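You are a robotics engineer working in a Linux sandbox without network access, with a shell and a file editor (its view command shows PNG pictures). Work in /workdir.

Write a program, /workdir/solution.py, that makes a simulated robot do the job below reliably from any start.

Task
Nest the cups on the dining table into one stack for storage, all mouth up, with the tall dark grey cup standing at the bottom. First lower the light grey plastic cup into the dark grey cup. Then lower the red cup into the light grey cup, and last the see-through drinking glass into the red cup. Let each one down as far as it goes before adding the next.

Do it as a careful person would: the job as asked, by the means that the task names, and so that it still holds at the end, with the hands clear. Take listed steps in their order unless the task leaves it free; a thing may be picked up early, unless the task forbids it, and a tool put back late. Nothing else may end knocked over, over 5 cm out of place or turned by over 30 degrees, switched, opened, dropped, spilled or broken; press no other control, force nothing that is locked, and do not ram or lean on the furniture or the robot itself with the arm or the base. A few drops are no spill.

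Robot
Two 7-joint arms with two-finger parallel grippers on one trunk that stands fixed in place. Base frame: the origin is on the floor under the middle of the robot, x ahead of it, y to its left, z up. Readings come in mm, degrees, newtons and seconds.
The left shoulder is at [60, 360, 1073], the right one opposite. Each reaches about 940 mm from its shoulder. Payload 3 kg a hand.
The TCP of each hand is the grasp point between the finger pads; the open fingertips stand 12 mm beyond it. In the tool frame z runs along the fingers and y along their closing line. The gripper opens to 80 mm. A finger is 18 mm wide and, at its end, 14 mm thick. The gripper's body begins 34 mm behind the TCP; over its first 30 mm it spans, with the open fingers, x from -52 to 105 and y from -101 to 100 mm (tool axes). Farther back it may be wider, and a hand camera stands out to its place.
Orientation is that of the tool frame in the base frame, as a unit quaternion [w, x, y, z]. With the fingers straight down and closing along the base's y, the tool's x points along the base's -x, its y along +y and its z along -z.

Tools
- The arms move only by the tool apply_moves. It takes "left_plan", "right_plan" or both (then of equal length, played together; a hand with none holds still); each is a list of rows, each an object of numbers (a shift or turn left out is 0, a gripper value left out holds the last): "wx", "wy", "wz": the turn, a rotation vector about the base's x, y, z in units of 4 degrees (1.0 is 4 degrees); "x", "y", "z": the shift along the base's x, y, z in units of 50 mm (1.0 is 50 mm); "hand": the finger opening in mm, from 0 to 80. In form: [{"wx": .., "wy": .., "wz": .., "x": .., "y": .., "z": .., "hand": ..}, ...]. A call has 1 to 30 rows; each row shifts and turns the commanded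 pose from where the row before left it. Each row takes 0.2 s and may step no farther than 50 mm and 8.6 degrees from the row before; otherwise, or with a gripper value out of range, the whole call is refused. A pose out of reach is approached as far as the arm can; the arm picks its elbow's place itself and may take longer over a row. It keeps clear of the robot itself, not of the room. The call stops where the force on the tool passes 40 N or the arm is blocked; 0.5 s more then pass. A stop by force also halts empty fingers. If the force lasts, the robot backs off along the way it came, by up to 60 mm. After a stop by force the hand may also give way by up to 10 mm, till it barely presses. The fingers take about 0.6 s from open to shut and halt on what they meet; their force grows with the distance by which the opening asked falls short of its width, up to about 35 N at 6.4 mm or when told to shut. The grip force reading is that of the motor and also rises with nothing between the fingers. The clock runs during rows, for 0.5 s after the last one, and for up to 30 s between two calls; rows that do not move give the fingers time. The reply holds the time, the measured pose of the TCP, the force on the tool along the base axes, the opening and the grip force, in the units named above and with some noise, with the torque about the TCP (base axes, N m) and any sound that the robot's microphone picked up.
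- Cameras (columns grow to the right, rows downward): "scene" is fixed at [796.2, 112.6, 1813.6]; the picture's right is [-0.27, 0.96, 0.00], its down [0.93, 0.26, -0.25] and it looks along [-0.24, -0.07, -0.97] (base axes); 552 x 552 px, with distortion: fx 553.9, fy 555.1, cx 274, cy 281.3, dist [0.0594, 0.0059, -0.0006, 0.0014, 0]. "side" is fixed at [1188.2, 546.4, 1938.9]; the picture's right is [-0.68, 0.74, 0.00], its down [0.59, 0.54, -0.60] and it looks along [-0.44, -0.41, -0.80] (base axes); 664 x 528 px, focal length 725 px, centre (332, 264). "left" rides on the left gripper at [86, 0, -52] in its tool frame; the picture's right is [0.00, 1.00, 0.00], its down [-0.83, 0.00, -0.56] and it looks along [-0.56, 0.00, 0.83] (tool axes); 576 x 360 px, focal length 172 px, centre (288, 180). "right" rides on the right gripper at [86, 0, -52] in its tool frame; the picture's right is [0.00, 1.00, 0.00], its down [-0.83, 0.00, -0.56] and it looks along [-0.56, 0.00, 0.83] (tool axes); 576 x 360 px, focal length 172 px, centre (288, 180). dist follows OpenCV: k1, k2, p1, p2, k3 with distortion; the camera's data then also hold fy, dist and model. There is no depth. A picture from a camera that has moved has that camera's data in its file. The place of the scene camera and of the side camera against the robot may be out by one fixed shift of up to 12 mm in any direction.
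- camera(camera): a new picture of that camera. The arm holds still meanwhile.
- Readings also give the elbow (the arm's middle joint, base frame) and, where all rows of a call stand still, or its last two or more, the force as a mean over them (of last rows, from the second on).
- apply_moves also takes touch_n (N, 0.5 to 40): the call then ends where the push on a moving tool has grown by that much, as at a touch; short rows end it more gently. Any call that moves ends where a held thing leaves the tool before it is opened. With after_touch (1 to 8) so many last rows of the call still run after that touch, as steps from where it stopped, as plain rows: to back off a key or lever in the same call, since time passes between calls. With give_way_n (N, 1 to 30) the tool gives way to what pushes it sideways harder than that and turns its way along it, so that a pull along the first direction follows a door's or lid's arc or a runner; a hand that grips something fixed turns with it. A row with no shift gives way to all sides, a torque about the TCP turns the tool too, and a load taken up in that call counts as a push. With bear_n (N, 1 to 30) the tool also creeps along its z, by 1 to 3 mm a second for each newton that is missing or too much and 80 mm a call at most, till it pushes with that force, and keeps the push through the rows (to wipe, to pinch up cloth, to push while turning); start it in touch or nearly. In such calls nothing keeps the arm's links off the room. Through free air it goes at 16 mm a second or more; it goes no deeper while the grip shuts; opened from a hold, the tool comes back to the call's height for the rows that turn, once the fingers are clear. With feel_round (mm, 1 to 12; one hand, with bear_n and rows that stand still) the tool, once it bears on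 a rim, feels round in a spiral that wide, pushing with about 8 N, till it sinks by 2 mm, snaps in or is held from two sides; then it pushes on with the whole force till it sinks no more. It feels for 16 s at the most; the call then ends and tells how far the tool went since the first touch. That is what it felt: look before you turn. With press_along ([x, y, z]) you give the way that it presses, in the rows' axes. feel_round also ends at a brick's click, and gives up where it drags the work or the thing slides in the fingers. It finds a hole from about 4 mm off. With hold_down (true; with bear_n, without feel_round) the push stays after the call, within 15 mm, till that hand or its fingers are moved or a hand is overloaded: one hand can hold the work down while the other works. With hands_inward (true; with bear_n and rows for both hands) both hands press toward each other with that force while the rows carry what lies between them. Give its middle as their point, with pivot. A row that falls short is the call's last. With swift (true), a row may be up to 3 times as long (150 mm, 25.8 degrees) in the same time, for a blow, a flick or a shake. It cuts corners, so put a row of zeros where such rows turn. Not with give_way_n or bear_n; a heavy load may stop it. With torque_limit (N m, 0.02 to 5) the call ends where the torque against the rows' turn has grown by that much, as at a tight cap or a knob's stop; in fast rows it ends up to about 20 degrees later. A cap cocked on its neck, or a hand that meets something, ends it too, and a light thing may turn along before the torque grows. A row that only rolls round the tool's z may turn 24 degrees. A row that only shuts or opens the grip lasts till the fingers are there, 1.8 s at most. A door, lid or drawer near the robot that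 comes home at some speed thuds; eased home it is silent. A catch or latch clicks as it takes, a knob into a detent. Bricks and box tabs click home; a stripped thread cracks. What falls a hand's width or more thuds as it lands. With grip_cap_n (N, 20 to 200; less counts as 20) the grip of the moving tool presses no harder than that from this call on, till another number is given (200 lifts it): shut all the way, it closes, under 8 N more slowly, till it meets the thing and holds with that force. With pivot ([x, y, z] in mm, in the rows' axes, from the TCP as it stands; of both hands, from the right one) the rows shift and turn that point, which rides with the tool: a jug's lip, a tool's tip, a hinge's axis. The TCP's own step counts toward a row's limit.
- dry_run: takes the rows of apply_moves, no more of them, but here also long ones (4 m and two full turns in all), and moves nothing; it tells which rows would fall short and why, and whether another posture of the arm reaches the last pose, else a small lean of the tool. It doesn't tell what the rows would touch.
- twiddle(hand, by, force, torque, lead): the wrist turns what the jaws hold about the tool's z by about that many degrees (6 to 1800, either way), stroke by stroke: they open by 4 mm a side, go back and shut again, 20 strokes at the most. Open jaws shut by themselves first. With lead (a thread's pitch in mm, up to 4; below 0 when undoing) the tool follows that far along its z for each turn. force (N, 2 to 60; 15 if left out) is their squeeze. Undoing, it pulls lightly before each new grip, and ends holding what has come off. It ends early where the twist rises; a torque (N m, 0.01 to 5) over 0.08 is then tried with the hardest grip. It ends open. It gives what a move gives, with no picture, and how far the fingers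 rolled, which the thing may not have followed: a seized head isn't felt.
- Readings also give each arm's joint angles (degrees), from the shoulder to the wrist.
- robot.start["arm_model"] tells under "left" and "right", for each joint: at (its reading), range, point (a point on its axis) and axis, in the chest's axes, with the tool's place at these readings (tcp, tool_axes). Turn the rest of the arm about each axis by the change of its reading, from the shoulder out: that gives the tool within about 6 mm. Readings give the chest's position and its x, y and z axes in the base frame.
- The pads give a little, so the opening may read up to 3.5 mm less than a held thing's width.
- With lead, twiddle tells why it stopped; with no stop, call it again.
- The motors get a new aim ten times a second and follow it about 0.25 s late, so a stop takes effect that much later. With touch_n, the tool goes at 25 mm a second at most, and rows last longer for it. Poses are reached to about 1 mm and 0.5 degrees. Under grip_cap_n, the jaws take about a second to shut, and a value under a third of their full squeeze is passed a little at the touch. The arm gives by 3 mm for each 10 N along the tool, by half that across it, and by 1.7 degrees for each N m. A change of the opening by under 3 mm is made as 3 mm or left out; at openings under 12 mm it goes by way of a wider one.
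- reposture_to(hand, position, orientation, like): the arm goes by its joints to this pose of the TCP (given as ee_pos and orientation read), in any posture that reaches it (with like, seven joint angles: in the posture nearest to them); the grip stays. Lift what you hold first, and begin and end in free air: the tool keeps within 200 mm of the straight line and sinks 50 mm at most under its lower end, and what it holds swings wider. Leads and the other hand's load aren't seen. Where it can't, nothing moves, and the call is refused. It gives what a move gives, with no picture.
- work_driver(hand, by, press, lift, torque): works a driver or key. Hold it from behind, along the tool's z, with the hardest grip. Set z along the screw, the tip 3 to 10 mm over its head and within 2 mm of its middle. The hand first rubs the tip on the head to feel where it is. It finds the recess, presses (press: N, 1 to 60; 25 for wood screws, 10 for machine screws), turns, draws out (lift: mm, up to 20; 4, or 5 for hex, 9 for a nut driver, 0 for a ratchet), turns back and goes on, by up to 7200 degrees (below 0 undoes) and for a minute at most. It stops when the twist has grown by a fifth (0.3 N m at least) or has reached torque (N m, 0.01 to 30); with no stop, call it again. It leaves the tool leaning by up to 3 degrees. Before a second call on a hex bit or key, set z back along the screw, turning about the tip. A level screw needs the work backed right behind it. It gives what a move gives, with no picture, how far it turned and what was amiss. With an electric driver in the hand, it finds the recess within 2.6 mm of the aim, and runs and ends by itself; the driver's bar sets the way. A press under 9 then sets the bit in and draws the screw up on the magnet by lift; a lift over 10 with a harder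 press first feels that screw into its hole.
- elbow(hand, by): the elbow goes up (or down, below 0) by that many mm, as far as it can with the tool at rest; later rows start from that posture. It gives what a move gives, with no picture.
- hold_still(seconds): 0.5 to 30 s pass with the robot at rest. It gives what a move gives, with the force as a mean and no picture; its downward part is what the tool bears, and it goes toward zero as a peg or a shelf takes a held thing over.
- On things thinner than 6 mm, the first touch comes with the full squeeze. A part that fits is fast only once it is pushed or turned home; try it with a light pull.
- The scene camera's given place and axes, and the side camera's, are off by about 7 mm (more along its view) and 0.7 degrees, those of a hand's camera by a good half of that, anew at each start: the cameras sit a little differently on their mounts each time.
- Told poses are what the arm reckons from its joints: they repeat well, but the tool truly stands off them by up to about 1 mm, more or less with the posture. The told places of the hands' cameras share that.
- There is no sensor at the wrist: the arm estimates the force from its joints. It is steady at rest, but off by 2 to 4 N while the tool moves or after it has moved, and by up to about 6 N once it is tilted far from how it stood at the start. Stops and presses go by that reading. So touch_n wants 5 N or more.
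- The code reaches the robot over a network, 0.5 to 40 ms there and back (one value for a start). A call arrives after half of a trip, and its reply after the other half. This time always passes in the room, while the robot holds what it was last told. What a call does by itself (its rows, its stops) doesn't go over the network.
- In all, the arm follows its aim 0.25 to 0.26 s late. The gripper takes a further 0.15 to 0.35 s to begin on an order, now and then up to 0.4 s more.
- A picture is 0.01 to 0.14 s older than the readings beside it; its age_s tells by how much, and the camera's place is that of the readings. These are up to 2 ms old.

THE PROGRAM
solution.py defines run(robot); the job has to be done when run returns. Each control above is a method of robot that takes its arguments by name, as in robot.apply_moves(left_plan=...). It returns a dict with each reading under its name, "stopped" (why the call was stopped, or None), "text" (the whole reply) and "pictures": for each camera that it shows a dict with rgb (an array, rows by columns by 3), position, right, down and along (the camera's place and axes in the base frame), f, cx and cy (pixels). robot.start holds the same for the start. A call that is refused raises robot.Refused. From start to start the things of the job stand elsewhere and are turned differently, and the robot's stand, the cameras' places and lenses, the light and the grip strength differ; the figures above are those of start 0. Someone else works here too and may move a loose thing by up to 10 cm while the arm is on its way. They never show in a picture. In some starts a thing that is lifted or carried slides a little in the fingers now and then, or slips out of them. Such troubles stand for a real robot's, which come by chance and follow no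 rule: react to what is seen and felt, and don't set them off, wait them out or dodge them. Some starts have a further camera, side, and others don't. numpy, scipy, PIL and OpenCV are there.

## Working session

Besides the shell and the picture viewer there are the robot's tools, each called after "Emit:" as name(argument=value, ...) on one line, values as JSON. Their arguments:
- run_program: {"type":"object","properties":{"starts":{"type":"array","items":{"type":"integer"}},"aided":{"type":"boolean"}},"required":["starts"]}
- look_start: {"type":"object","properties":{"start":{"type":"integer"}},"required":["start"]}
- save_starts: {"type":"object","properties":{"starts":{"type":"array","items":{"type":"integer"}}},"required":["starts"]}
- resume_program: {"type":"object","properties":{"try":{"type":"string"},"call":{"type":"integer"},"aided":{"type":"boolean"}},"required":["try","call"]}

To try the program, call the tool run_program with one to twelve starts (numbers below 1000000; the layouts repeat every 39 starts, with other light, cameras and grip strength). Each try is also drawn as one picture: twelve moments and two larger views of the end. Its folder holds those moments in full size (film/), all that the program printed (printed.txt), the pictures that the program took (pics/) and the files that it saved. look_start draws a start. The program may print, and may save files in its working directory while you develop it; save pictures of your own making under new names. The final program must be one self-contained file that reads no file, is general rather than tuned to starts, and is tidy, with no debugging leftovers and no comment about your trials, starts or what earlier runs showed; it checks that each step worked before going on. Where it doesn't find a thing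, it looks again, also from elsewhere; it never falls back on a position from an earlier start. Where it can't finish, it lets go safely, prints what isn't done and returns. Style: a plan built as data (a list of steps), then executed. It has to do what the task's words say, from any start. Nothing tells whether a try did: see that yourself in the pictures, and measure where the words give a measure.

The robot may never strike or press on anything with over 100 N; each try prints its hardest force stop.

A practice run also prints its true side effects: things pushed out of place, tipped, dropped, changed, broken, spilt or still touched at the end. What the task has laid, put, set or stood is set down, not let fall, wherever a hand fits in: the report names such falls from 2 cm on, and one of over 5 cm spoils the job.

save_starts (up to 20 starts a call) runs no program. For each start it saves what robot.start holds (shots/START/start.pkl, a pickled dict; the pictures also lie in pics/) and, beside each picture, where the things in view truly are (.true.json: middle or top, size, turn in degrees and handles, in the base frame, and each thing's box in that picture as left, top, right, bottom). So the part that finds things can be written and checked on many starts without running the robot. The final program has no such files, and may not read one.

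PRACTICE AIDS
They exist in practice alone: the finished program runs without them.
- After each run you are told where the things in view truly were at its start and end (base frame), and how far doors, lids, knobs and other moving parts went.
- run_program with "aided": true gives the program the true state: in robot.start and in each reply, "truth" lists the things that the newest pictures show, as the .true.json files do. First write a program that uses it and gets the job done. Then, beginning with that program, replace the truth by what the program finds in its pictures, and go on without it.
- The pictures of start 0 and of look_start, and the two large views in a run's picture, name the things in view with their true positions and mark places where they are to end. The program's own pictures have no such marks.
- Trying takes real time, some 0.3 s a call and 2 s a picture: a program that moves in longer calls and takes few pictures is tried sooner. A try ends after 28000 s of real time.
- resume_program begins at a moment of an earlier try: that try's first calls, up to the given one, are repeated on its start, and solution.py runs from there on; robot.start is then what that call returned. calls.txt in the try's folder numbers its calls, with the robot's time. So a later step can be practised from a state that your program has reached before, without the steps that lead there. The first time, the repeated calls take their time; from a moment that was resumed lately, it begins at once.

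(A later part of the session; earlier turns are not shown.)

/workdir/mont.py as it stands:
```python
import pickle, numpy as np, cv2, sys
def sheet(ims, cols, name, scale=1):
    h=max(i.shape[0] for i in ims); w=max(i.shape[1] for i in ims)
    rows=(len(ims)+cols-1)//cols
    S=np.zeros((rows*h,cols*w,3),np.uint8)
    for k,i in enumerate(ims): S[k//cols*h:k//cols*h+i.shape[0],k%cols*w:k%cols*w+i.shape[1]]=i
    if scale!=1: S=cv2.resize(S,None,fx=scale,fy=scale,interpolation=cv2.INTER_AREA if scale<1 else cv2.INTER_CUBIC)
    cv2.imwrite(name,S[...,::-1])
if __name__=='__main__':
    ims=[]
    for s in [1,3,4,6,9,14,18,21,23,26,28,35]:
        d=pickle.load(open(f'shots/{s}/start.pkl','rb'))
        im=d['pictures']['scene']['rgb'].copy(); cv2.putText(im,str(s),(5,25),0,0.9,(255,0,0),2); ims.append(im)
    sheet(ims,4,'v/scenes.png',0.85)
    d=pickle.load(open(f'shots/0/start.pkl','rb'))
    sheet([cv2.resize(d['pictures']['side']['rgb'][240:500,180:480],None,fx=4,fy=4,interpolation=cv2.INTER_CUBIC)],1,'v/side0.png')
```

```bash
cd /workdir && cat part2.py
```

```text
def best_supported(sightings, least):
    """Picks a place for each cup from (cup, picture, score, place) sightings, best agreed on first."""
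    rated = []
    for cup, picture, score, place in sightings:
        votes = {}
        for other, voter, weight, there in sightings:
            if other == cup and np.linalg.norm(there.rim - place.rim) < 35 and there.axis @ place.axis > 0.9:
                votes[voter] = max(votes.get(voter, 0), weight - 0.3)
        rated.append((sum(votes.values()), score * (1 + picture.exact), cup, place))
    found = {}
    for support, _, cup, place in sorted(rated, key=itemgetter(0, 1), reverse=True):
        taken = any(np.linalg.norm(place.rim - other.rim) < APART for other in found.values())
        if support > least and cup not in found and not taken:
            found[cup] = place
    return found


# ---------------------------------------------------------------- moving

DOWN = Rotation.from_quat([0, 1, 0, 0])         # the tool with its fingers down, closing along y
PAD_MIDDLE = np.array([0.0, 0.0, 3.0])
LONGEST_STRETCH = 718                           # from the shoulder to the wrist
TOUCH = 6
# Places for the left hand to look from, as x, y, z and yaw; the first one is out of the way.
LOOKOUTS = [(420, 530, 1180, -20), (600, 230, 1150, 0), (420, 200, 1170, -10), (650, 480, 1130, -40)]


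@dataclass(frozen=True)
class Pose:
    """A tool pose. The angles are yaw, roll and pitch from DOWN; the yaw counts whole turns of the wrist."""
    at: np.ndarray
    angles: np.ndarray

    @classmethod
    def of(cls, at, rotation, near_yaw):
        angles = (rotation * DOWN.inv()).as_euler("ZXY", degrees=True)
        angles[0] = near_yaw + (angles[0] - near_yaw + 180) % 360 - 180
        return cls(at, angles)

    @cached_property
    def rotation(self):
        return turn("ZXY", self.angles) * DOWN

    def shifted(self, by):
        return Pose(self.at + by, self.angles)

    def raised_to(self, z):
        return self.shifted(max(0, z - self.at[2]) * UP)

    def turned(self, degrees, about):
        return Pose(about + turn("z", degrees).apply(self.at - about), self.angles + (degrees, 0, 0))

    def aside(self):
        """The pose from which the camera sees past a held cup to what is under it at this pose."""
        yaw, _, pitch = self.angles
        return self.shifted(turn("z", yaw).apply([60 + pitch, 0, 0]))

    def to_base(self, held):
        return Place(self.at + self.rotation.apply(held.rim), self.rotation.apply(held.axis))

    def to_tool(self, place):
        back = self.rotation.inv()
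        return Place(back.apply(place.rim - self.at), back.apply(place.axis))

    def aimed(self, held, place):
        """The nearest pose at which a cup that is held so in the tool frame is at the place."""
        rotation = swing_between(self.rotation.apply(held.axis), place.axis) * self.rotation
        return Pose.of(place.rim - rotation.apply(held.rim), rotation, self.angles[0])


def effort(start, end):
    return abs(end.angles[0] - start.angles[0]) / 200 + flat_distance(start.at, end.at) / 200


@dataclass(frozen=True)
class Grip:
    """A hold near a cup's rim: a pinch on the wall at one side (1 or -1), or right across the cup (0)."""
    cup: Cup
    side: int
    pitch: float

    @property
    def opening(self):
        return 32 if self.side else 80

    @property
    def bite(self):
        """How far under the rim the pads can sit before the rim meets the fingers' roots or the palm."""
        sin, cos = np.sin(np.radians(abs(self.pitch))), np.cos(np.radians(self.pitch))
        return min(22 * cos - 6 * sin, (33 - self.cup.mouth * sin) / cos)

    @property
    def sighted(self):
        """Whether the hand's camera then sees enough of the cup, and of what is under it, to nest it."""
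        return self.pitch <= 10 if self.cup.clear else -10 <= self.pitch <= 30

    @property
    def cost(self):
        """A steep hand bites less deep, and a camera that leans down sees the rim edge-on."""
        return (self.pitch / (18 if self.pitch < 0 else 11)) ** 2

    @cached_property
    def held(self):
        """The cup's place in the tool frame."""
        pads = np.array([0, self.side * (self.cup.radius(self.bite) - self.cup.wall / 2), -self.bite])
        pose = Pose(pads, np.array([0, -self.side * np.degrees(np.arctan(self.cup.slope)), -self.pitch]))
        return pose.to_tool(Place(np.zeros(3), UP)).shifted(PAD_MIDDLE)

    def fits(self, opening):
        width = self.cup.wall + 2 if self.side else 2 * self.cup.mouth - 1
        return -3.5 < opening - width < 6


def grips(cup):
    sides = (0,) if 2 * cup.mouth < 75 else (1, -1)
    choices = (Grip(cup, side, pitch) for side in sides for pitch in (-52, -45, -38, -30, -20, -10, 0, 10, 20, 30, 42))
    return [grip for grip in choices if grip.bite > 5]


def finger_boxes(opening):
    """Pads and fingers as (low corner, high corner) in the tool frame."""
    half = opening / 2
    boxes = np.array([((-10, half, -8), (10, half + 15, 12)), ((-11, half, -34), (11, half + 27, -8))])
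    return np.concatenate([boxes, np.sort(boxes * (1, -1, 1), axis=1)])


BODY_BOXES = np.array([((-35, -102, -110), (35, 102, -34)),
                       ((-55, -55, -290), (55, 55, -50)),
                       ((35, -30, -110), (108, 30, -34))])


def corners(boxes):
    return np.array([list(product(*box.T)) for box in boxes])


def rows_through(poses, pace):
    """Rows for apply_moves that lead through the poses, in steps of pace mm and a fifth as many degrees."""
    rows = []
    for start, end in zip(poses, poses[1:]):
        shift, spin = end.at - start.at, end.angles - start.angles
        count = int(max(np.linalg.norm(shift), 5 * abs(spin).sum()) / pace) + 1
        turns = turn("ZXY", start.angles + np.linspace(0, 1, count + 1)[:, None] * spin)
        for step in (turns[1:] * turns[:-1].inv()).as_rotvec(degrees=True):
            rows.append(dict(zip(("x", "y", "z", "wx", "wy", "wz"), np.r_[shift / count / 50, step / 4].tolist())))
    return rows


class Arm:
    """One arm with its hand and camera. grip and held tell how it holds a cup, and are None otherwise."""

    def __init__(self, robot, side):
        self.robot, self.side = robot, side
        self.mirror = 1 if side == "left" else -1
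        self.shoulder = np.array(robot.start["chest position"]) + (60, 360 * self.mirror, 0)
        self.readings = robot.start
        self.mount = camera_mount(robot.start["pictures"][side], self.read("opening"))
        self.grip = self.held = None

    def read(self, name):
        return self.readings[f"{self.side}_{name}"]

    def middle_yaw(self, point):
        """The yaw at which the last joint is in the middle of its range."""
        x, y, _ = point - self.shoulder
        return np.degrees(np.arctan2(y, x)) - 45 * self.mirror

    @property
    def pose(self):
        at = np.array(self.read("ee_pos"))
        return Pose.of(at, Rotation.from_quat(np.roll(self.read("orientation"), -1)), self.middle_yaw(at))

    @property
    def load(self):
        """The held cup's place."""
        return self.pose.to_base(self.held)

    def lookout(self, index):
        x, y, z, yaw = LOOKOUTS[index]
        return Pose(np.array([x, y * self.mirror, z], float), np.array([yaw * self.mirror, 0.0, 0.0]))

    def wrist(self, pose):
        along = pose.rotation.apply(UP)
        flange = pose.at - 207 * along
        back = self.shoulder - flange
        return flange + 88 * unit(back - (back @ along) * along)

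    def strain(self, pose):
        """How awkward a pose is for this arm; infinite where it is out of reach."""
        stretch = np.linalg.norm(self.wrist(pose) - self.shoulder)
        twist = abs(pose.angles[0] - self.middle_yaw(pose.at))
        if not 260 < stretch < LONGEST_STRETCH or twist > 147:
            return np.inf
        return (max(0, stretch - 665) ** 2 + max(0, 330 - stretch) ** 2) / 500 + twist / 150

    def clearance(self, pose, opening, obstacles):
        """The least gap from the hand and the forearm to the table and to the given points."""
        boxes = np.concatenate([finger_boxes(opening), BODY_BOXES])
        local = pose.rotation.inv().apply(obstacles - pose.at)[:, None]
        hand = np.linalg.norm(local - np.clip(local, boxes[:, 0], boxes[:, 1]), axis=2).min()
        lowest = pose.at[2] + pose.rotation.apply(corners(boxes).reshape(-1, 3))[:, 2].min()
        wrist = self.wrist(pose)
        forearm = wrist + np.linspace(-0.1, 0.4, 6)[:, None] * (self.shoulder - wrist)
        arm = min(np.linalg.norm(obstacles[:, None] - forearm, axis=2).min(), wrist[2] - TABLE_TOP) - 70
        return min(hand, lowest - TABLE_TOP, arm)

    def route(self, start, goal, height):
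        """Up to the height, across and down. A large turn is made nearer to the shoulder."""
        rise, over = start.raised_to(height), goal.raised_to(height)
        if flat_distance(start.at, goal.at) < 20 and abs(goal.angles - start.angles).max() < 10:
            return [goal]
        if abs(goal.angles - start.angles).max() < 30:
            return [rise, over, goal]
        out = [(pose.at - self.shoulder) * (1, 1, 0) for pose in (rise, over)]
        pulls = [unit(v) * min(0, 620 - np.linalg.norm(v)) for v in out]
        return [rise, rise.shifted(pulls[0]), over.shifted(pulls[1]), over, goal]

    def reaches(self, poses):
        rows = rows_through([self.pose, *poses], 250)
        return "fall short" not in self.robot.dry_run(**{f"{self.side}_plan": rows[:30]})["text"]

    def play(self, rows, **options):
        """Runs the rows and tells whether a touch ended them."""
        for first in range(0, len(rows), 30):
            self.readings = self.robot.apply_moves(**{f"{self.side}_plan": rows[first:first + 30]}, **options)
            stopped = self.readings["stopped"]
            if self.grip and not self.grip.fits(self.read("opening")):
                cup, self.grip, self.held = self.grip.cup, None, None
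                raise Setback(f"the {cup.name} is no longer between the fingers")
            if stopped and "as much as was asked" in stopped:
                return True
            if stopped:
                raise Setback(stopped)
        return False

    def move(self, *poses, pace=40):
        """A move through free air that has to arrive."""
        self.play(rows_through([self.pose, *poses], pace))
        if np.linalg.norm(self.pose.at - poses[-1].at) > 2:
            self.play(rows_through([self.pose, poses[-1]], 10))
        if np.linalg.norm(self.pose.at - poses[-1].at) > 6:
            raise Setback(f"the {self.side} arm fell short of its aim")

    def feel(self, goal, pace):
        """A guarded move; tells whether something was touched on the way."""
        return self.play(rows_through([self.pose, goal], pace), touch_n=TOUCH)

    def set_fingers(self, opening):
        self.grip = self.held = None
        if abs(self.read("opening") - opening) > 3:
            self.play([{"hand": opening}], grip_cap_n=200)

    def picture(self):
        pose, shot = self.pose, self.robot.camera(camera=self.side)["pictures"][self.side]
        picture = Picture(shot, pose.at + pose.rotation.apply(self.mount[0]), pose.rotation.apply(self.mount[1]))
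        for box in corners(finger_boxes(self.read("opening"))):
            picture.cover(pose.at + pose.rotation.apply(box))
        return picture

    def look(self, shown=None):
        """Takes a picture; a held cup is measured anew in it and, unless it is clear, then left out of it."""
        picture = self.picture()
        if self.grip:
            cup, last = self.grip.cup, self.load
            fits = [picture.fit(cup, last.shifted(-slide * UP), shown or cup.height, (2.5, 2.5, 4), 2.5)
                    for slide in (0, 9, 18, 27, -9)]
            place, match = max(fits, key=lambda fit: fit[1] - 0.001 * np.linalg.norm(fit[0].rim - last.rim))
            if match > FOUND:
                self.held = self.pose.to_tool(place)
            if not cup.clear:
                picture.cover(shell(cup, self.load, (0, cup.height), scale=1.03))
        return picture


# ---------------------------------------------------------------- the job

class Job:
    def __init__(self, robot):
        self.robot = robot
        self.arms = [Arm(robot, "left"), Arm(robot, "right")]
        self.places = {}            # where the stack's top cup and the cups on the table were last seen
        self.spots = []             # where a cup has stood on the table, so that there is room for one
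        self.surveys = 0

    @property
    def carrier(self):
        return next((arm for arm in self.arms if arm.grip), None)

    # ---- knowing where things are

    def survey(self, steps):
        """Finds the cups that these steps need, looking from one lookout after another."""
        step, sightings = steps[0], []
        base = TABLE_TOP + step.into.height if step is PLAN[0] else self.places[step.into].rim[2]
        heights = {s.cup: [TABLE_TOP + s.cup.height] for s in steps} | {step.into: [base]}
        heights[step.cup].append(base + step.proud)
        if self.carrier:
            del heights[self.carrier.grip.cup]

        def search(cup, postures):
            for picture in pictures:
                sightings.extend((cup, picture, *seen) for seen in picture.search(cup, postures, WORK_AREA))

        for _ in LOOKOUTS:
            pictures = self.pictures_from_next_lookout()
            for cup in heights:
                for height in heights[cup]:
                    search(cup, [Place(height * UP, UP)])
            for cup in heights.keys() - best_supported(sightings, 0.7).keys():
                search(cup, lying_postures(cup))
            found = best_supported(sightings, 0.4)
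            if step.cup in found and is_nested(step.cup, found[step.cup]):
                found[step.into] = found[step.cup].shifted(-step.proud * UP)
            if found.keys() == heights.keys():
                break
        self.places.update(found)
        self.spots += [place.rim for cup, place in found.items() if place.upright and not is_nested(cup, place)]
        for cup in {step.cup, step.into} & heights.keys() - found.keys():
            raise Setback(f"the {cup.name} is nowhere to be seen")

    def pictures_from_next_lookout(self):
        if self.surveys:
            self.park(*self.arms)
            for arm in self.arms:
                with suppress(Setback):
                    self.travel(arm, arm.lookout(0 if arm.grip else self.surveys % len(LOOKOUTS)))
        self.surveys += 1
        fixed = sorted(self.robot.start["pictures"].keys() - {"left", "right"})
        return ([arm.look() for arm in self.arms]
                + [Picture(self.robot.camera(camera=name)["pictures"][name]) for name in fixed])

    def follow(self, cup, picture, least=FOUND):
        """Finds a cup again near where it was; tells how far from there it is, or None if it does not show."""
        last = self.places[cup]
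        postures = [Place(last.rim[2] * UP, UP)] if last.upright else lying_postures(cup)
        others = [place.rim for other, place in self.places.items() if other != cup]
        sightings = [(score, place) for score, place in picture.search(cup, postures, last.rim[:2] + NEARBY)
                     if all(np.linalg.norm(place.rim - rim) > APART for rim in others)]
        score, place = max(sightings, key=itemgetter(0), default=(0, None))
        if score < least:
            return None
        if np.linalg.norm(place.rim - picture.eye) < 160:
            place, _ = picture.fit(cup, place, shown_height(cup, place), (2, 2, 3), 1.5)
        self.places[cup] = place
        return np.linalg.norm(place.rim - last.rim)

    def insist(self, cup, picture):
        moved = self.follow(cup, picture)
        if moved is None:
            raise Setback(f"the {cup.name} does not show where it was")
        return moved

    def seat_of(self, step):
        return Place(self.places[step.into].rim + step.proud * UP, UP)

    def free_spots(self, cup):
        others = [place.below(depth) for other, place in self.places.items() if other != cup for depth in (0, 80)]
        spots = []
        for spot in reversed(self.spots):
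            if all(flat_distance(spot, p) > 95 for p in others) and all(flat_distance(spot, p) > 30 for p in spots):
                spots.append(spot)
        return [standing(cup, spot) for spot in spots]

    def travel_height(self, carried=None):
        """The TCP's height at which the hand, and the cup that it carries, pass over everything."""
        tops = [place.rim[2] + (0 if place.upright else cup.mouth) for cup, place in self.places.items()
                if cup != carried]
        return max(tops + [TABLE_TOP + DARK.height]) + (carried.height + 20 if carried else 80)

    # ---- planning

    def poses_at(self, place, arm, grip, held):
        """The poses within reach and clear of other things that hold a cup at a place, each with a cost."""
        cup, options = grip.cup, []
        obstacles = np.concatenate([shell(other, there, np.arange(0, depth_to_table(other, there), 15))
                                    for other, there in self.places.items() if other != cup])
        heading = np.degrees(np.arctan2(place.axis[1], place.axis[0]))
        for yaw in heading + 15 * (np.arange(-10, 11) + round((arm.middle_yaw(place.rim) - heading) / 15)):
            pose = Pose(place.rim, np.array([yaw, 0, 0])).aimed(held, place)
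            high = pose.raised_to(self.travel_height(cup))
            cost = max(map(arm.strain, [pose, high, high.aside()] if is_nested(cup, place) else [pose, high]))
            if cost < np.inf and (gap := arm.clearance(pose, grip.opening, obstacles)) > 5:
                options.append((cost + max(0, 35 - gap) ** 2 / 120, pose))
        return sorted(options, key=itemgetter(0))

    def choose_grip(self, cup, goals, choices):
        """The arm, grip and pose with which a cup is most easily taken to one of the goals, or None."""
        options = []
        for arm, grip in product(self.arms, choices):
            takes = self.poses_at(self.places[cup], arm, grip, grip.held)[:4]
            puts = [option for goal in goals if takes for option in self.poses_at(goal, arm, grip, grip.held)]
            for take_cost, take in takes if puts else ():
                cost, put = min(((cost + effort(take, put), put) for cost, put in puts), key=itemgetter(0))
                options.append((cost + take_cost + grip.cost, arm, grip, take, put))
        for _, arm, grip, take, put in sorted(options, key=itemgetter(0))[:25]:
            self.park(*(other for other in self.arms if other is not arm))
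            there = arm.route(arm.pose, take, self.travel_height())
            if arm.reaches(there + arm.route(take, put, self.travel_height(cup))):
                return arm, grip, take
        return None

    def choose_put(self, arm, goals):
        """The goal that the held cup most easily gets to, with the pose for that, or None."""
        options = [(cost + effort(arm.pose, put), put, goal)
                   for goal in goals for cost, put in self.poses_at(goal, arm, arm.grip, arm.held)]
        for _, put, goal in sorted(options, key=itemgetter(0))[:15]:
            if arm.reaches(arm.route(arm.pose, put, self.travel_height(arm.grip.cup))):
                return put, goal
        return None

    # ---- acting

    def travel(self, arm, goal, pace=40):
        arm.move(*arm.route(arm.pose, goal, self.travel_height(arm.grip and arm.grip.cup)), pace=pace)

    def rise(self, arm):
        height = self.travel_height(arm.grip and arm.grip.cup)
        if arm.pose.at[2] < height - 10:
            arm.move(arm.pose.raised_to(height), pace=25)

    def park(self, *arms):
        for arm in sorted(arms, key=lambda arm: arm.pose.at[1] * arm.mirror):
            if np.linalg.norm(arm.pose.at - arm.lookout(0).at) > 20:
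                self.travel(arm, arm.lookout(0))

    def approach(self, arm, grip, take):
        """Brings the open fingers to just before the rim in stages, with a look at each.

        Tells whether the cup is still near enough to the place that the pose was chosen for.
        """
        cup = grip.cup
        planned, gaps = self.places[cup], [35, 35, 6]
        arm.set_fingers(grip.opening)
        for look in range(10):
            place = self.places[cup]
            pose = take.aimed(grip.held, place.shifted((grip.bite + 13 + gaps[0]) * place.axis))
            self.travel(arm, pose if look else pose.raised_to(self.travel_height()), 25 if look else 40)
            picture = arm.look()
            moved = self.insist(cup, picture)
            if not look:
                for other in self.places.keys() - {cup}:
                    self.follow(other, picture, SURE)
            if np.linalg.norm(self.places[cup].rim - planned.rim) > 15:
                break
            if moved < 3 or not look:
                gaps.pop(0)
            if not gaps:
                return True
        return False

    def take(self, cup, step):
        """Grips a cup so that it can go into the stack or, failing that, onto a free spot."""
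        for _ in range(6):
            place, choice = self.places[cup], None
            if cup == step.cup and place.upright:
                choice = self.choose_grip(cup, [self.seat_of(step)], [grip for grip in grips(cup) if grip.sighted])
            direct = choice is not None
            if not direct:
                spots = [spot for spot in self.free_spots(cup) if np.linalg.norm(spot.rim - place.rim) > 50]
                choice = self.choose_grip(cup, spots, grips(cup))
            if not choice:
                raise Setback(f"no arm can get hold of the {cup.name}")
            if self.approach(*choice):
                break
        else:
            raise Setback(f"the {cup.name} does not stay in place")
        (arm, grip, take), place = choice, self.places[cup]
        if arm.feel(take.aimed(grip.held, place), 10):
            raise Setback(f"the fingers met something on their way to the {cup.name}")
        arm.set_fingers(0)
        if not grip.fits(arm.read("opening")):
            arm.set_fingers(grip.opening)
            arm.move(arm.pose.shifted((grip.bite + 25) * place.axis), pace=15)
            raise Setback(f"the fingers did not close on the {cup.name}")
        arm.grip, arm.held = grip, arm.pose.to_tool(place)
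        if place.upright and not is_nested(cup, place):
            self.spots = [spot for spot in self.spots if flat_distance(spot, place.rim) > 50] + [place.rim] * direct

    def line_up(self, arm, put, step):
        """Measures the stack from beside it, brings the held cup over it and enters its mouth."""
        def over(gap):
            return put.aimed(arm.held, Place(self.places[step.into].rim + (step.cup.height + gap) * UP, UP))

        for _ in range(8):
            self.travel(arm, over(30).aside(), 30)
            if self.insist(step.into, arm.look()) > 4:
                continue
            arm.move(over(30), over(12), pace=20)
            stack = self.places[step.into]
            place, match = arm.look().fit(step.into, stack, shown_height(step.into, stack), (2, 2, 0))
            if match > FAINT and flat_distance(place.rim, stack.rim) < 5:
                self.places[step.into] = place if match > SURE else stack
                arm.move(over(6), pace=10)
                if arm.feel(over(-15), 5):
                    raise Setback(f"the {step.cup.name} caught on the rim of the {step.into.name}")
                return
            self.rise(arm)
        raise Setback(f"the {step.into.name} does not stay in place")

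    def let_down(self, arm, goal):
        """Lowers the held cup until it is borne, and tells how far above the goal that is."""
        for margin, pace in ((18, 10), (-15, 2)):
            drop = arm.load.rim[2] - goal.rim[2] - margin
            if drop > 4 and arm.feel(arm.pose.shifted(-drop * UP), pace):
                arm.look(shown_height(arm.grip.cup, goal))
                return arm.load.rim[2] - goal.rim[2]
        raise Setback(f"nothing bears the {arm.grip.cup.name}")

    def seat(self, arm, step):
        """Lets the cup down as far as it goes; where it binds early, it is eased up and turned a little."""
        seat = self.seat_of(step)
        inward = np.sign(arm.middle_yaw(seat.rim) - arm.pose.angles[0])
        for twist in (18, 9, -18, None):
            excess = self.let_down(arm, seat)
            if excess > 25:
                raise Setback(f"the {step.cup.name} sticks high in the {step.into.name}")
            if excess < 5 or twist is None:
                break
            eased = arm.pose.shifted(14 * UP)
            arm.move(eased, pace=5)
            arm.move(eased.turned(twist * inward, seat.rim), pace=20)
        unloaded = arm.read("ft_force")[2]
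        for _ in range(8):
            arm.play([{"z": -2 / 50}, {}, {}])
            if arm.read("ft_force")[2] - unloaded > 8:
                break
        arm.play([{"z": 3 / 50}])

    def let_go(self, arm):
        """Opens the fingers, draws them up off the cup and looks at how it stands."""
        grip = arm.grip
        self.places[grip.cup] = arm.load
        arm.set_fingers(grip.opening)
        arm.move(arm.pose.shifted((grip.bite + 48) * UP), pace=15)
        self.insist(grip.cup, arm.look())

    def set_down(self, arm):
        """Stands the held cup on a free spot of the table."""
        choice = self.choose_put(arm, self.free_spots(arm.grip.cup))
        if not choice:
            raise Setback(f"there is no room to set the {arm.grip.cup.name} down")
        put, goal = choice
        self.travel(arm, put.aimed(arm.held, goal.shifted(40 * UP)), 25)
        arm.look()
        arm.move(put.aimed(arm.held, goal.shifted(18 * UP)), pace=10)
        self.let_down(arm, goal)
        self.let_go(arm)

    def advance(self, step):
        """Does the next part of a step, and tells whether the step is then done."""
        arm = self.carrier
        if not arm:
            self.take(step.cup if self.places[step.into].upright else step.into, step)
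            return False
        if np.linalg.norm(arm.load.rim - self.seat_of(step).rim) > 30:
            self.rise(arm)
            arm.look()
            firm = (arm.held.rim - PAD_MIDDLE) @ arm.held.axis > -3
            ready = firm and arm.grip.sighted and arm.grip.cup == step.cup and self.places[step.into].upright
            choice = ready and self.choose_put(arm, [self.seat_of(step)])
            if not choice:
                self.set_down(arm)
                return False
            self.line_up(arm, choice[0], step)
        self.seat(arm, step)
        self.let_go(arm)
        place, seat = self.places[step.cup], self.seat_of(step)
        if flat_distance(place.rim, seat.rim) > 15 or place.rim[2] > seat.rim[2] + 14 or place.tilt > 8:
            raise Setback(f"the {step.cup.name} does not sit down in the {step.into.name}")
        del self.places[step.into]
        return True

    def execute(self, plan):
        """Works through the plan and returns the steps that could not be done."""
        for index, step in enumerate(plan):
            for attempt in range(ATTEMPTS):
                try:
                    if attempt or step.cup not in self.places:
                        self.survey(plan[index:])
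                    if any(self.advance(step) for _ in range(8)):
                        print(f"The {step.cup.name} is in the {step.into.name}.")
                        break
                except (Setback, self.robot.Refused) as setback:
                    print(f"Setback: {setback}.")
            else:
                return plan[index:]
        return []

    def clear_away(self):
        """Sets down what is still held and takes both hands out of the way."""
        if self.carrier:
            self.set_down(self.carrier)
        self.park(*self.arms)


def run(robot):
    job = Job(robot)
    undone = job.execute(PLAN)
    try:
        job.clear_away()
    except (Setback, robot.Refused) as setback:
        print(f"The hands are not clear: {setback}.")
    for step in undone:
        print(f"Not done: the {step.cup.name} is not in the {step.into.name}.")
```

```bash
cd /workdir && cat devlog.py build.sh dev.py sh.py t7.py; ls runs; ls runs/007_start3 runs/007_start3/pics | head -120
```

```text
# ======== DEV ONLY
import builtins, time, traceback
_log = None
def _L(*a):
    builtins.print(*a, file=_log, flush=True)
def _fmt(v):
    if isinstance(v, Place): return f"P{v.rim.round(1).tolist()}t{v.tilt:.1f}" + (f"h{np.degrees(np.arctan2(v.axis[1], v.axis[0])):.0f}" if v.tilt > 3 else "")
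    if isinstance(v, Pose): return f"@{v.at.round().tolist()}{v.angles.round().tolist()}"
    if isinstance(v, tuple) and len(v) == 3: return f"{v[0].side} side{v[1].side} pitch{v[1].pitch} {_fmt(v[2])} stretch {np.linalg.norm(v[0].wrist(v[2])-v[0].shoulder):.0f}"
    if isinstance(v, tuple): return ' '.join(map(_fmt, v))
    return str(v)
def _truth(r):
    s = ''
    for t in r.get('truth', []):
        if 'size' in t and ('cup' in t['name'] or 'glass' in t['name']):
            h = round(max(t['size'])); k = {128: 'D', 108: 'L', 90: 'R', 105: 'G'}.get(h, '?')
            s += f" {k}{[int(v) for v in np.array(t['centre']) + UP * h / 2]}t{t['tilt']}"
    return s
class _Proxy:
    def __init__(s, robot): s.r = robot; s.start = robot.start; s.Refused = robot.Refused; s.n = 0; s.pics = 0
    def apply_moves(s, **k):
        s.n += 1
        r = s.r.apply_moves(**k); a = 'left' if 'left_plan' in k else 'right'
        extra = [l for l in r['text'].split('\n') if not l.startswith(('left', 'right', 'chest', 'time')) and 'stopped' not in l]
        st = traceback.extract_stack(); tag = '/'.join(f.name for f in st if f.name not in ('play','apply_moves','run','_run','execute','advance','w','<genexpr>') and 'solution' in f.filename)
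        _L(f"{s.n:3d} {r['time_s']:6.1f}", a[0], tag, r[a + '_ee_pos'], r[a + '_ft_force'], r[a + '_opening'], ('TOUCH' if 'as much as' in (r['stopped'] or '') else (r['stopped'] or '')[:110]), extra or '')
        return r
    def camera(s, **k):
        s.n += 1; s.pics += 1; r = s.r.camera(**k); t = _truth(r); _L(f"{s.n:3d}    look#{s.pics}", k['camera'], t); return r
    def dry_run(s, **k):
        s.n += 1; r = s.r.dry_run(**k); _L(f"{s.n:3d}    dry", len(list(k.values())[0]), r['text'][:260].replace('\n', ' ')); return r
    def __getattr__(s, name):
        def f(**k):
            s.n += 1; r = getattr(s.r, name)(**k); _L(f"{s.n:3d}   ", name, k, r['stopped']); return r
        return f
def _wrap(cls, name, after):
    f = getattr(cls, name)
    def w(self, *a, **k):
        t = time.process_time(); out = f(self, *a, **k); after(self, out, time.process_time() - t, *a); return out
    setattr(cls, name, w)
_wrap(Job, 'follow', lambda s, o, t, cup, *a: _L('         follow', cup.name, None if o is None else round(o, 1), _fmt(s.places[cup])))
_wrap(Job, 'choose_put', lambda s, o, t, *a: _L('         put', _fmt(o), f'{t:.1f}s'))
_wrap(Job, 'choose_grip', lambda s, o, t, *a: _L('         choose', _fmt(o), f'{t:.1f}s'))
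_wrap(Job, 'survey', lambda s, o, t, *a: _L('         survey', {c.name[0:4]: _fmt(p) for c, p in s.places.items()}, f'{t:.1f}s'))
_wrap(Job, 'let_down', lambda s, o, t, *a: _L('         excess', round(o, 1)))
_wrap(Arm, 'look', lambda s, o, t, *a: s.grip and _L('         held', _fmt(s.pose.to_base(s.held)), 'bite', round((s.held.rim - PAD_MIDDLE) @ s.held.axis, 1)))
_wrap(Picture, 'search', lambda s, o, t, cup, postures, area, *a: area is not WORK_AREA and _L('           sc', [round(float(x[0]), 2) for x in o]))
import sys
_wrap(Picture, 'fit', lambda s, o, t, cup, *a: sys._getframe(2).f_code.co_name == 'line_up' and _L('         over', _fmt(o[0]), round(o[1], 2)))
def print(*a):
    _L('>>>', *a)
    if not a[0].startswith('The ') or 'could' in a[0]: builtins.print(*a)
_run = run
def run(robot):
    global _log
    _log = open('log.txt', 'w')
    try: _run(_Proxy(robot))
    except Exception: _L(traceback.format_exc()); raise
#!/bin/sh
cat part1.py part2.py > final.py
if [ "$1" = final ]; then cp final.py solution.py; else cat final.py devlog.py > solution.py; fi
import json, cv2, numpy as np
def load(path):
    d=json.load(open(path+'.json')); d={k:(np.array(v) if isinstance(v,list) else v) for k,v in d.items()}
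    d['rgb']=cv2.imread(path+'.png')[...,::-1].copy(); return d
import sys, cv2, glob
from mont import sheet
d=sys.argv[1]; names=sys.argv[4:]
ims=[]
for n in names:
    for f in sorted(glob.glob(f'{d}/pics/{n}*.png')):
        im=cv2.imread(f)[...,::-1].copy(); cv2.putText(im,f.split('/')[-1][:-4],(5,im.shape[0]-8),0,0.6,(255,0,0),2); ims.append(im)
sheet(ims,int(sys.argv[2]),'v/s.png',float(sys.argv[3]))
import pickle, sys, time
import numpy as np
from final import *
from ds import start_truth
class Fake:
    class Refused(Exception): pass
    def __init__(s,k): s.start=pickle.load(open(f'shots/{k}/start.pkl','rb'))
    def camera(s,camera): return s.start
    def dry_run(s,**k): s.rows=len(list(k.values())[0]); return {'text':'ok'}
if __name__=='__main__':
  for k in map(int,sys.argv[1:]):
    r=Fake(k); j=Job(r); j.park=lambda *a:None
    t=time.process_time(); j.survey(PLAN); T=start_truth(k)
    print(k,[round(float(np.linalg.norm(j.places[c].rim-T[n])),1) for c,n in zip((DARK,LIGHT,RED,GLASS),'DLRG')],round(time.process_time()-t,1))
    for s in PLAN:
        t=time.process_time(); w=j.choose_grip(s.cup,[j.seat_of(s)],[g for g in grips(s.cup) if g.sighted])
        print('   ',w and (w[0].side,w[1].side,w[1].pitch,w[2].angles.round().tolist(),round(np.linalg.norm(w[0].wrist(w[2])-w[0].shoulder)),r.rows),round(time.process_time()-t,1))
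        j.places[s.cup]=j.seat_of(s); del j.places[s.into]
003_start0
004_start0
004_start21
004_start24
005_start1
005_start10
005_start2
005_start24
005_start3
005_start35
005_start4
005_start5
005_start6
005_start7
005_start8
005_start9
006_start2
006_start21
006_start24
006_start3
007_start2
007_start21
007_start24
007_start3
007_start31
007_start38
runs/007_start3:
calls.txt
film
film.png
log.txt
pics
printed.txt
solution.py

runs/007_start3/pics:
000_left.json
000_left.png
000_right.json
000_right.png
000_scene.json
000_scene.png
000_side.json
000_side.png
001_left.json
001_left.png
002_right.json
002_right.png
003_scene.json
003_scene.png
004_side.json
004_side.png
010_left.json
010_left.png
013_left.json
013_left.png
015_left.json
015_left.png
020_left.json
020_left.png
023_left.json
023_left.png
025_left.json
025_left.png
032_left.json
032_left.png
036_left.json
036_left.png
042_left.json
042_left.png
052_left.json
052_left.png
055_left.json
055_left.png
058_left.json
058_left.png
060_left.json
060_left.png
065_left.json
065_left.png
069_left.json
069_left.png
071_left.json
071_left.png
077_left.json
077_left.png
083_left.json
083_left.png
090_left.json
090_left.png
097_right.json
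097_right.png
099_right.json
099_right.png
101_right.json
101_right.png
112_left.json
112_left.png
113_right.json
113_right.png
114_scene.json
114_scene.png
115_side.json
115_side.png
122_left.json
122_left.png
123_right.json
123_right.png
124_scene.json
124_scene.png
125_side.json
125_side.png
131_right.json
131_right.png
136_left.json
136_left.png
137_right.json
137_right.png
138_scene.json
138_scene.png
139_side.json
139_side.png
145_left.json
145_left.png
146_right.json
146_right.png
147_scene.json
147_scene.png
148_side.json
148_side.png
152_right.json
152_right.png
156_left.json
156_left.png
157_right.json
157_right.png
158_scene.json
158_scene.png
159_side.json
159_side.png
165_left.json
165_left.png
166_right.json
166_right.png
167_scene.json
167_scene.png
```

```bash
cd /workdir && sed -n '/^ 9[0-9] /,$p' runs/007_start3/log.txt | head -70 | cut -c1-260; python3 sh.py runs/007_start3 2 1.3 114 115 112 113
```

```text
 90  115.4 r survey/pictures_from_next_lookout/park/travel/move [419.2, -528.9, 1179.0] [1.0, 0.0, -0.3] 0.0  
 91  118.2 l survey/pictures_from_next_lookout/travel/move [600.2, 229.9, 1150.1] [0.6, 1.1, -0.3] 32.3  
 92  121.0 r survey/pictures_from_next_lookout/travel/move [600.1, -230.5, 1149.7] [0.5, 1.3, 0.1] 0.0  
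 93    look#27 left  L[516, 133, 939]t0 D[516, 134, 888]t0 R[516, 133, 982]t1 G[753, 67, 846]t89
 94    look#28 right  L[516, 133, 939]t0 D[516, 134, 888]t0 R[516, 133, 982]t1 G[753, 67, 846]t89
 95    look#29 scene  L[516, 133, 939]t0 D[516, 134, 888]t0 R[516, 133, 982]t1 G[753, 67, 846]t89
 96    look#30 side  L[516, 133, 939]t0 D[516, 134, 888]t0 R[516, 133, 982]t1 G[753, 67, 846]t89
 97  134.1 l survey/pictures_from_next_lookout/park/travel/move [420.3, 529.6, 1180.3] [1.4, -1.7, 0.5] 32.3  
 98  136.8 r survey/pictures_from_next_lookout/park/travel/move [420.0, -529.6, 1180.7] [-0.1, 0.4, -0.8] 0.0  
 99  139.6 l survey/pictures_from_next_lookout/travel/move [420.0, 199.9, 1170.0] [2.1, 0.1, -0.7] 32.3  
100  142.5 r survey/pictures_from_next_lookout/travel/move [419.9, -200.3, 1169.9] [0.0, 1.3, -0.9] 0.0  
101    look#31 left  L[516, 133, 939]t0 D[516, 134, 888]t0 R[516, 133, 982]t1 G[753, 67, 846]t89
102    look#32 right  L[516, 133, 939]t0 D[516, 134, 888]t0 R[516, 133, 982]t1 G[753, 67, 846]t89
103    look#33 scene  L[516, 133, 939]t0 D[516, 134, 888]t0 R[516, 133, 982]t1 G[753, 67, 846]t89
104    look#34 side  L[516, 133, 939]t0 D[516, 134, 888]t0 R[516, 133, 982]t1 G[753, 67, 846]t89
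         survey {'red ': 'P[521.2, 137.6, 981.4]t0.0', 'drin': 'P[328.1, -69.2, 795.0]t89.2h88'} 20.0s
105  154.6 l take/choose_grip/park/travel/move [420.0, 531.1, 1180.3] [0.1, 0.3, -0.5] 32.3  
106    dry 16 every row is in reach
         choose right side0 pitch30 @[328.0, -83.0, 796.0][88.0, 0.0, 59.0] stretch 488 0.2s
107  155.9 r take/approach/set_fingers [420.0, -200.2, 1169.9] [0.6, 1.5, -1.0] 80.0  
108  160.8 r take/approach/travel/move [330.2, -18.3, 1061.3] [-0.3, 1.7, -1.8] 80.0  
109    look#35 right  L[516, 133, 939]t0 D[516, 134, 888]t0 R[516, 133, 982]t1 G[753, 67, 846]t89
           sc [0.28, 0.33, 0.15]
         follow drinking glass None P[328.1, -69.2, 795.0]t89.2h88
>>> Setback: the drinking glass does not show where it was.
110  165.7 r survey/pictures_from_next_lookout/park/travel/move [420.2, -530.9, 1180.3] [0.3, -0.1, -0.4] 80.0  
111  168.2 l survey/pictures_from_next_lookout/travel/move [651.0, 478.9, 1129.2] [1.0, 0.7, 0.7] 32.3  
112  170.7 r survey/pictures_from_next_lookout/travel/move [649.6, -479.9, 1129.9] [0.3, 1.4, -0.6] 80.0  
113    look#36 left  L[516, 133, 939]t0 D[516, 134, 888]t0 R[516, 133, 982]t1 G[753, 67, 846]t89
114    look#37 right  L[516, 133, 939]t0 D[516, 134, 888]t0 R[516, 133, 982]t1 G[753, 67, 846]t89
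115    look#38 scene  L[516, 133, 939]t0 D[516, 134, 888]t0 R[516, 133, 982]t1 G[753, 67, 846]t89
116    look#39 side  L[516, 133, 939]t0 D[516, 134, 888]t0 R[516, 133, 982]t1 G[753, 67, 846]t89
117  183.3 l survey/pictures_from_next_lookout/park/travel/move [419.3, 530.1, 1180.6] [2.4, -1.9, -0.2] 32.3  
118  185.6 r survey/pictures_from_next_lookout/park/travel/move [419.2, -530.4, 1180.5] [0.7, 1.4, -1.6] 80.0  
119  186.3 l survey/pictures_from_next_lookout/travel/move [419.8, 530.4, 1179.8] [1.4, -0.8, -1.3] 32.3  
120  187.0 r survey/pictures_from_next_lookout/travel/move [420.5, -529.7, 1179.6] [0.1, 1.0, -1.2] 80.0  
121    look#40 left  L[516, 133, 939]t0 D[516, 134, 888]t0 R[516, 133, 982]t1 G[753, 67, 846]t89
122    look#41 right  L[516, 133, 939]t0 D[516, 134, 888]t0 R[516, 133, 982]t1 G[753, 67, 846]t89
123    look#42 scene  L[516, 133, 939]t0 D[516, 134, 888]t0 R[516, 133, 982]t1 G[753, 67, 846]t89
124    look#43 side  L[516, 133, 939]t0 D[516, 134, 888]t0 R[516, 133, 982]t1 G[753, 67, 846]t89
         survey {'red ': 'P[523.0, 143.4, 981.4]t0.0', 'drin': 'P[328.0, -69.2, 795.0]t89.2h88'} 19.9s
125    dry 16 every row is in reach
         choose right side0 pitch30 @[327.0, -83.0, 796.0][88.0, 0.0, 59.0] stretch 488 0.2s
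126  201.1 r take/approach/travel/move [329.0, -19.3, 1061.8] [0.3, 1.3, -1.4] 80.0  
127    look#44 right  L[516, 133, 939]t0 D[516, 134, 888]t0 R[516, 133, 982]t1 G[753, 67, 846]t89
           sc [0.3, 0.14, 0.23]
         follow drinking glass None P[328.0, -69.2, 795.0]t89.2h88
>>> Setback: the drinking glass does not show where it was.
128  206.0 r survey/pictures_from_next_lookout/park/travel/move [420.2, -530.3, 1180.4] [-0.7, 1.2, -1.9] 80.0  
129  208.7 l survey/pictures_from_next_lookout/travel/move [600.9, 229.7, 1150.2] [1.7, 0.5, 0.1] 32.3  
130  211.6 r survey/pictures_from_next_lookout/travel/move [600.5, -228.9, 1149.8] [0.6, 0.6, -0.5] 80.0  
131    look#45 left  L[516, 133, 939]t0 D[516, 134, 888]t0 R[516, 133, 982]t1 G[753, 67, 846]t89
132    look#46 right  L[516, 133, 939]t0 D[516, 134, 888]t0 R[516, 133, 982]t1 G[753, 67, 846]t89
133    look#47 scene  L[516, 133, 939]t0 D[516, 134, 888]t0 R[516, 133, 982]t1 G[753, 67, 846]t89
134    look#48 side  L[516, 133, 939]t0 D[516, 134, 888]t0 R[516, 133, 982]t1 G[753, 67, 846]t89
135  223.9 r survey/pictures_from_next_lookout/park/travel/move [419.7, -530.9, 1179.6] [-0.2, -0.1, 0.2] 80.0  
136  226.6 l survey/pictures_from_next_lookout/park/travel/move [418.8, 530.5, 1180.1] [0.4, 0.0, -0.6] 32.3  
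137  229.3 l survey/pictures_from_next_lookout/travel/move [420.1, 199.2, 1170.6] [0.8, 1.5, -0.3] 32.3  
138  232.2 r survey/pictures_from_next_lookout/travel/move [419.3, -199.0, 1170.2] [0.2, -0.7, -1.2] 80.0  
139    look#49 left  L[516, 133, 939]t0 D[516, 134, 888]t0 R[516, 133, 982]t1 G[753, 67, 846]t89
140    look#50 right  L[516, 133, 939]t0 D[516, 134, 888]t0 R[516, 133, 982]t1 G[753, 67, 846]t89
141    look#51 scene  L[516, 133, 939]t0 D[516, 134, 888]t0 R[516, 133, 982]t1 G[753, 67, 846]t89
142    look#52 side  L[516, 133, 939]t0 D[516, 134, 888]t0 R[516, 133, 982]t1 G[753, 67, 846]t89
         survey {'red ': 'P[521.2, 136.2, 981.4]t0.0', 'drin': 'P[328.0, -69.2, 795.0]t89.2h88'} 19.9s
143  244.9 l take/choose_grip/park/travel/move [420.2, 532.1, 1178.9] [0.7, 0.1, 1.5] 32.3  
144  245.6 l take/choose_grip/park/travel/move [420.1, 529.1, 1180.1] [0.9, 0.6, 1.3] 32.3  
145    dry 16 every row is in reach
         choose right side0 pitch30 @[327.0, -83.0, 796.0][88.0, 0.0, 59.0] stretch 488 0.2s
146  250.5 r take/approach/travel/move [329.9, -19.6, 1062.2] [-0.7, 1.5, -2.3] 80.0  
147    look#53 right  L[516, 133, 939]t0 D[516, 134, 888]t0 R[516, 133, 982]t1 G[753, 67, 846]t89
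```

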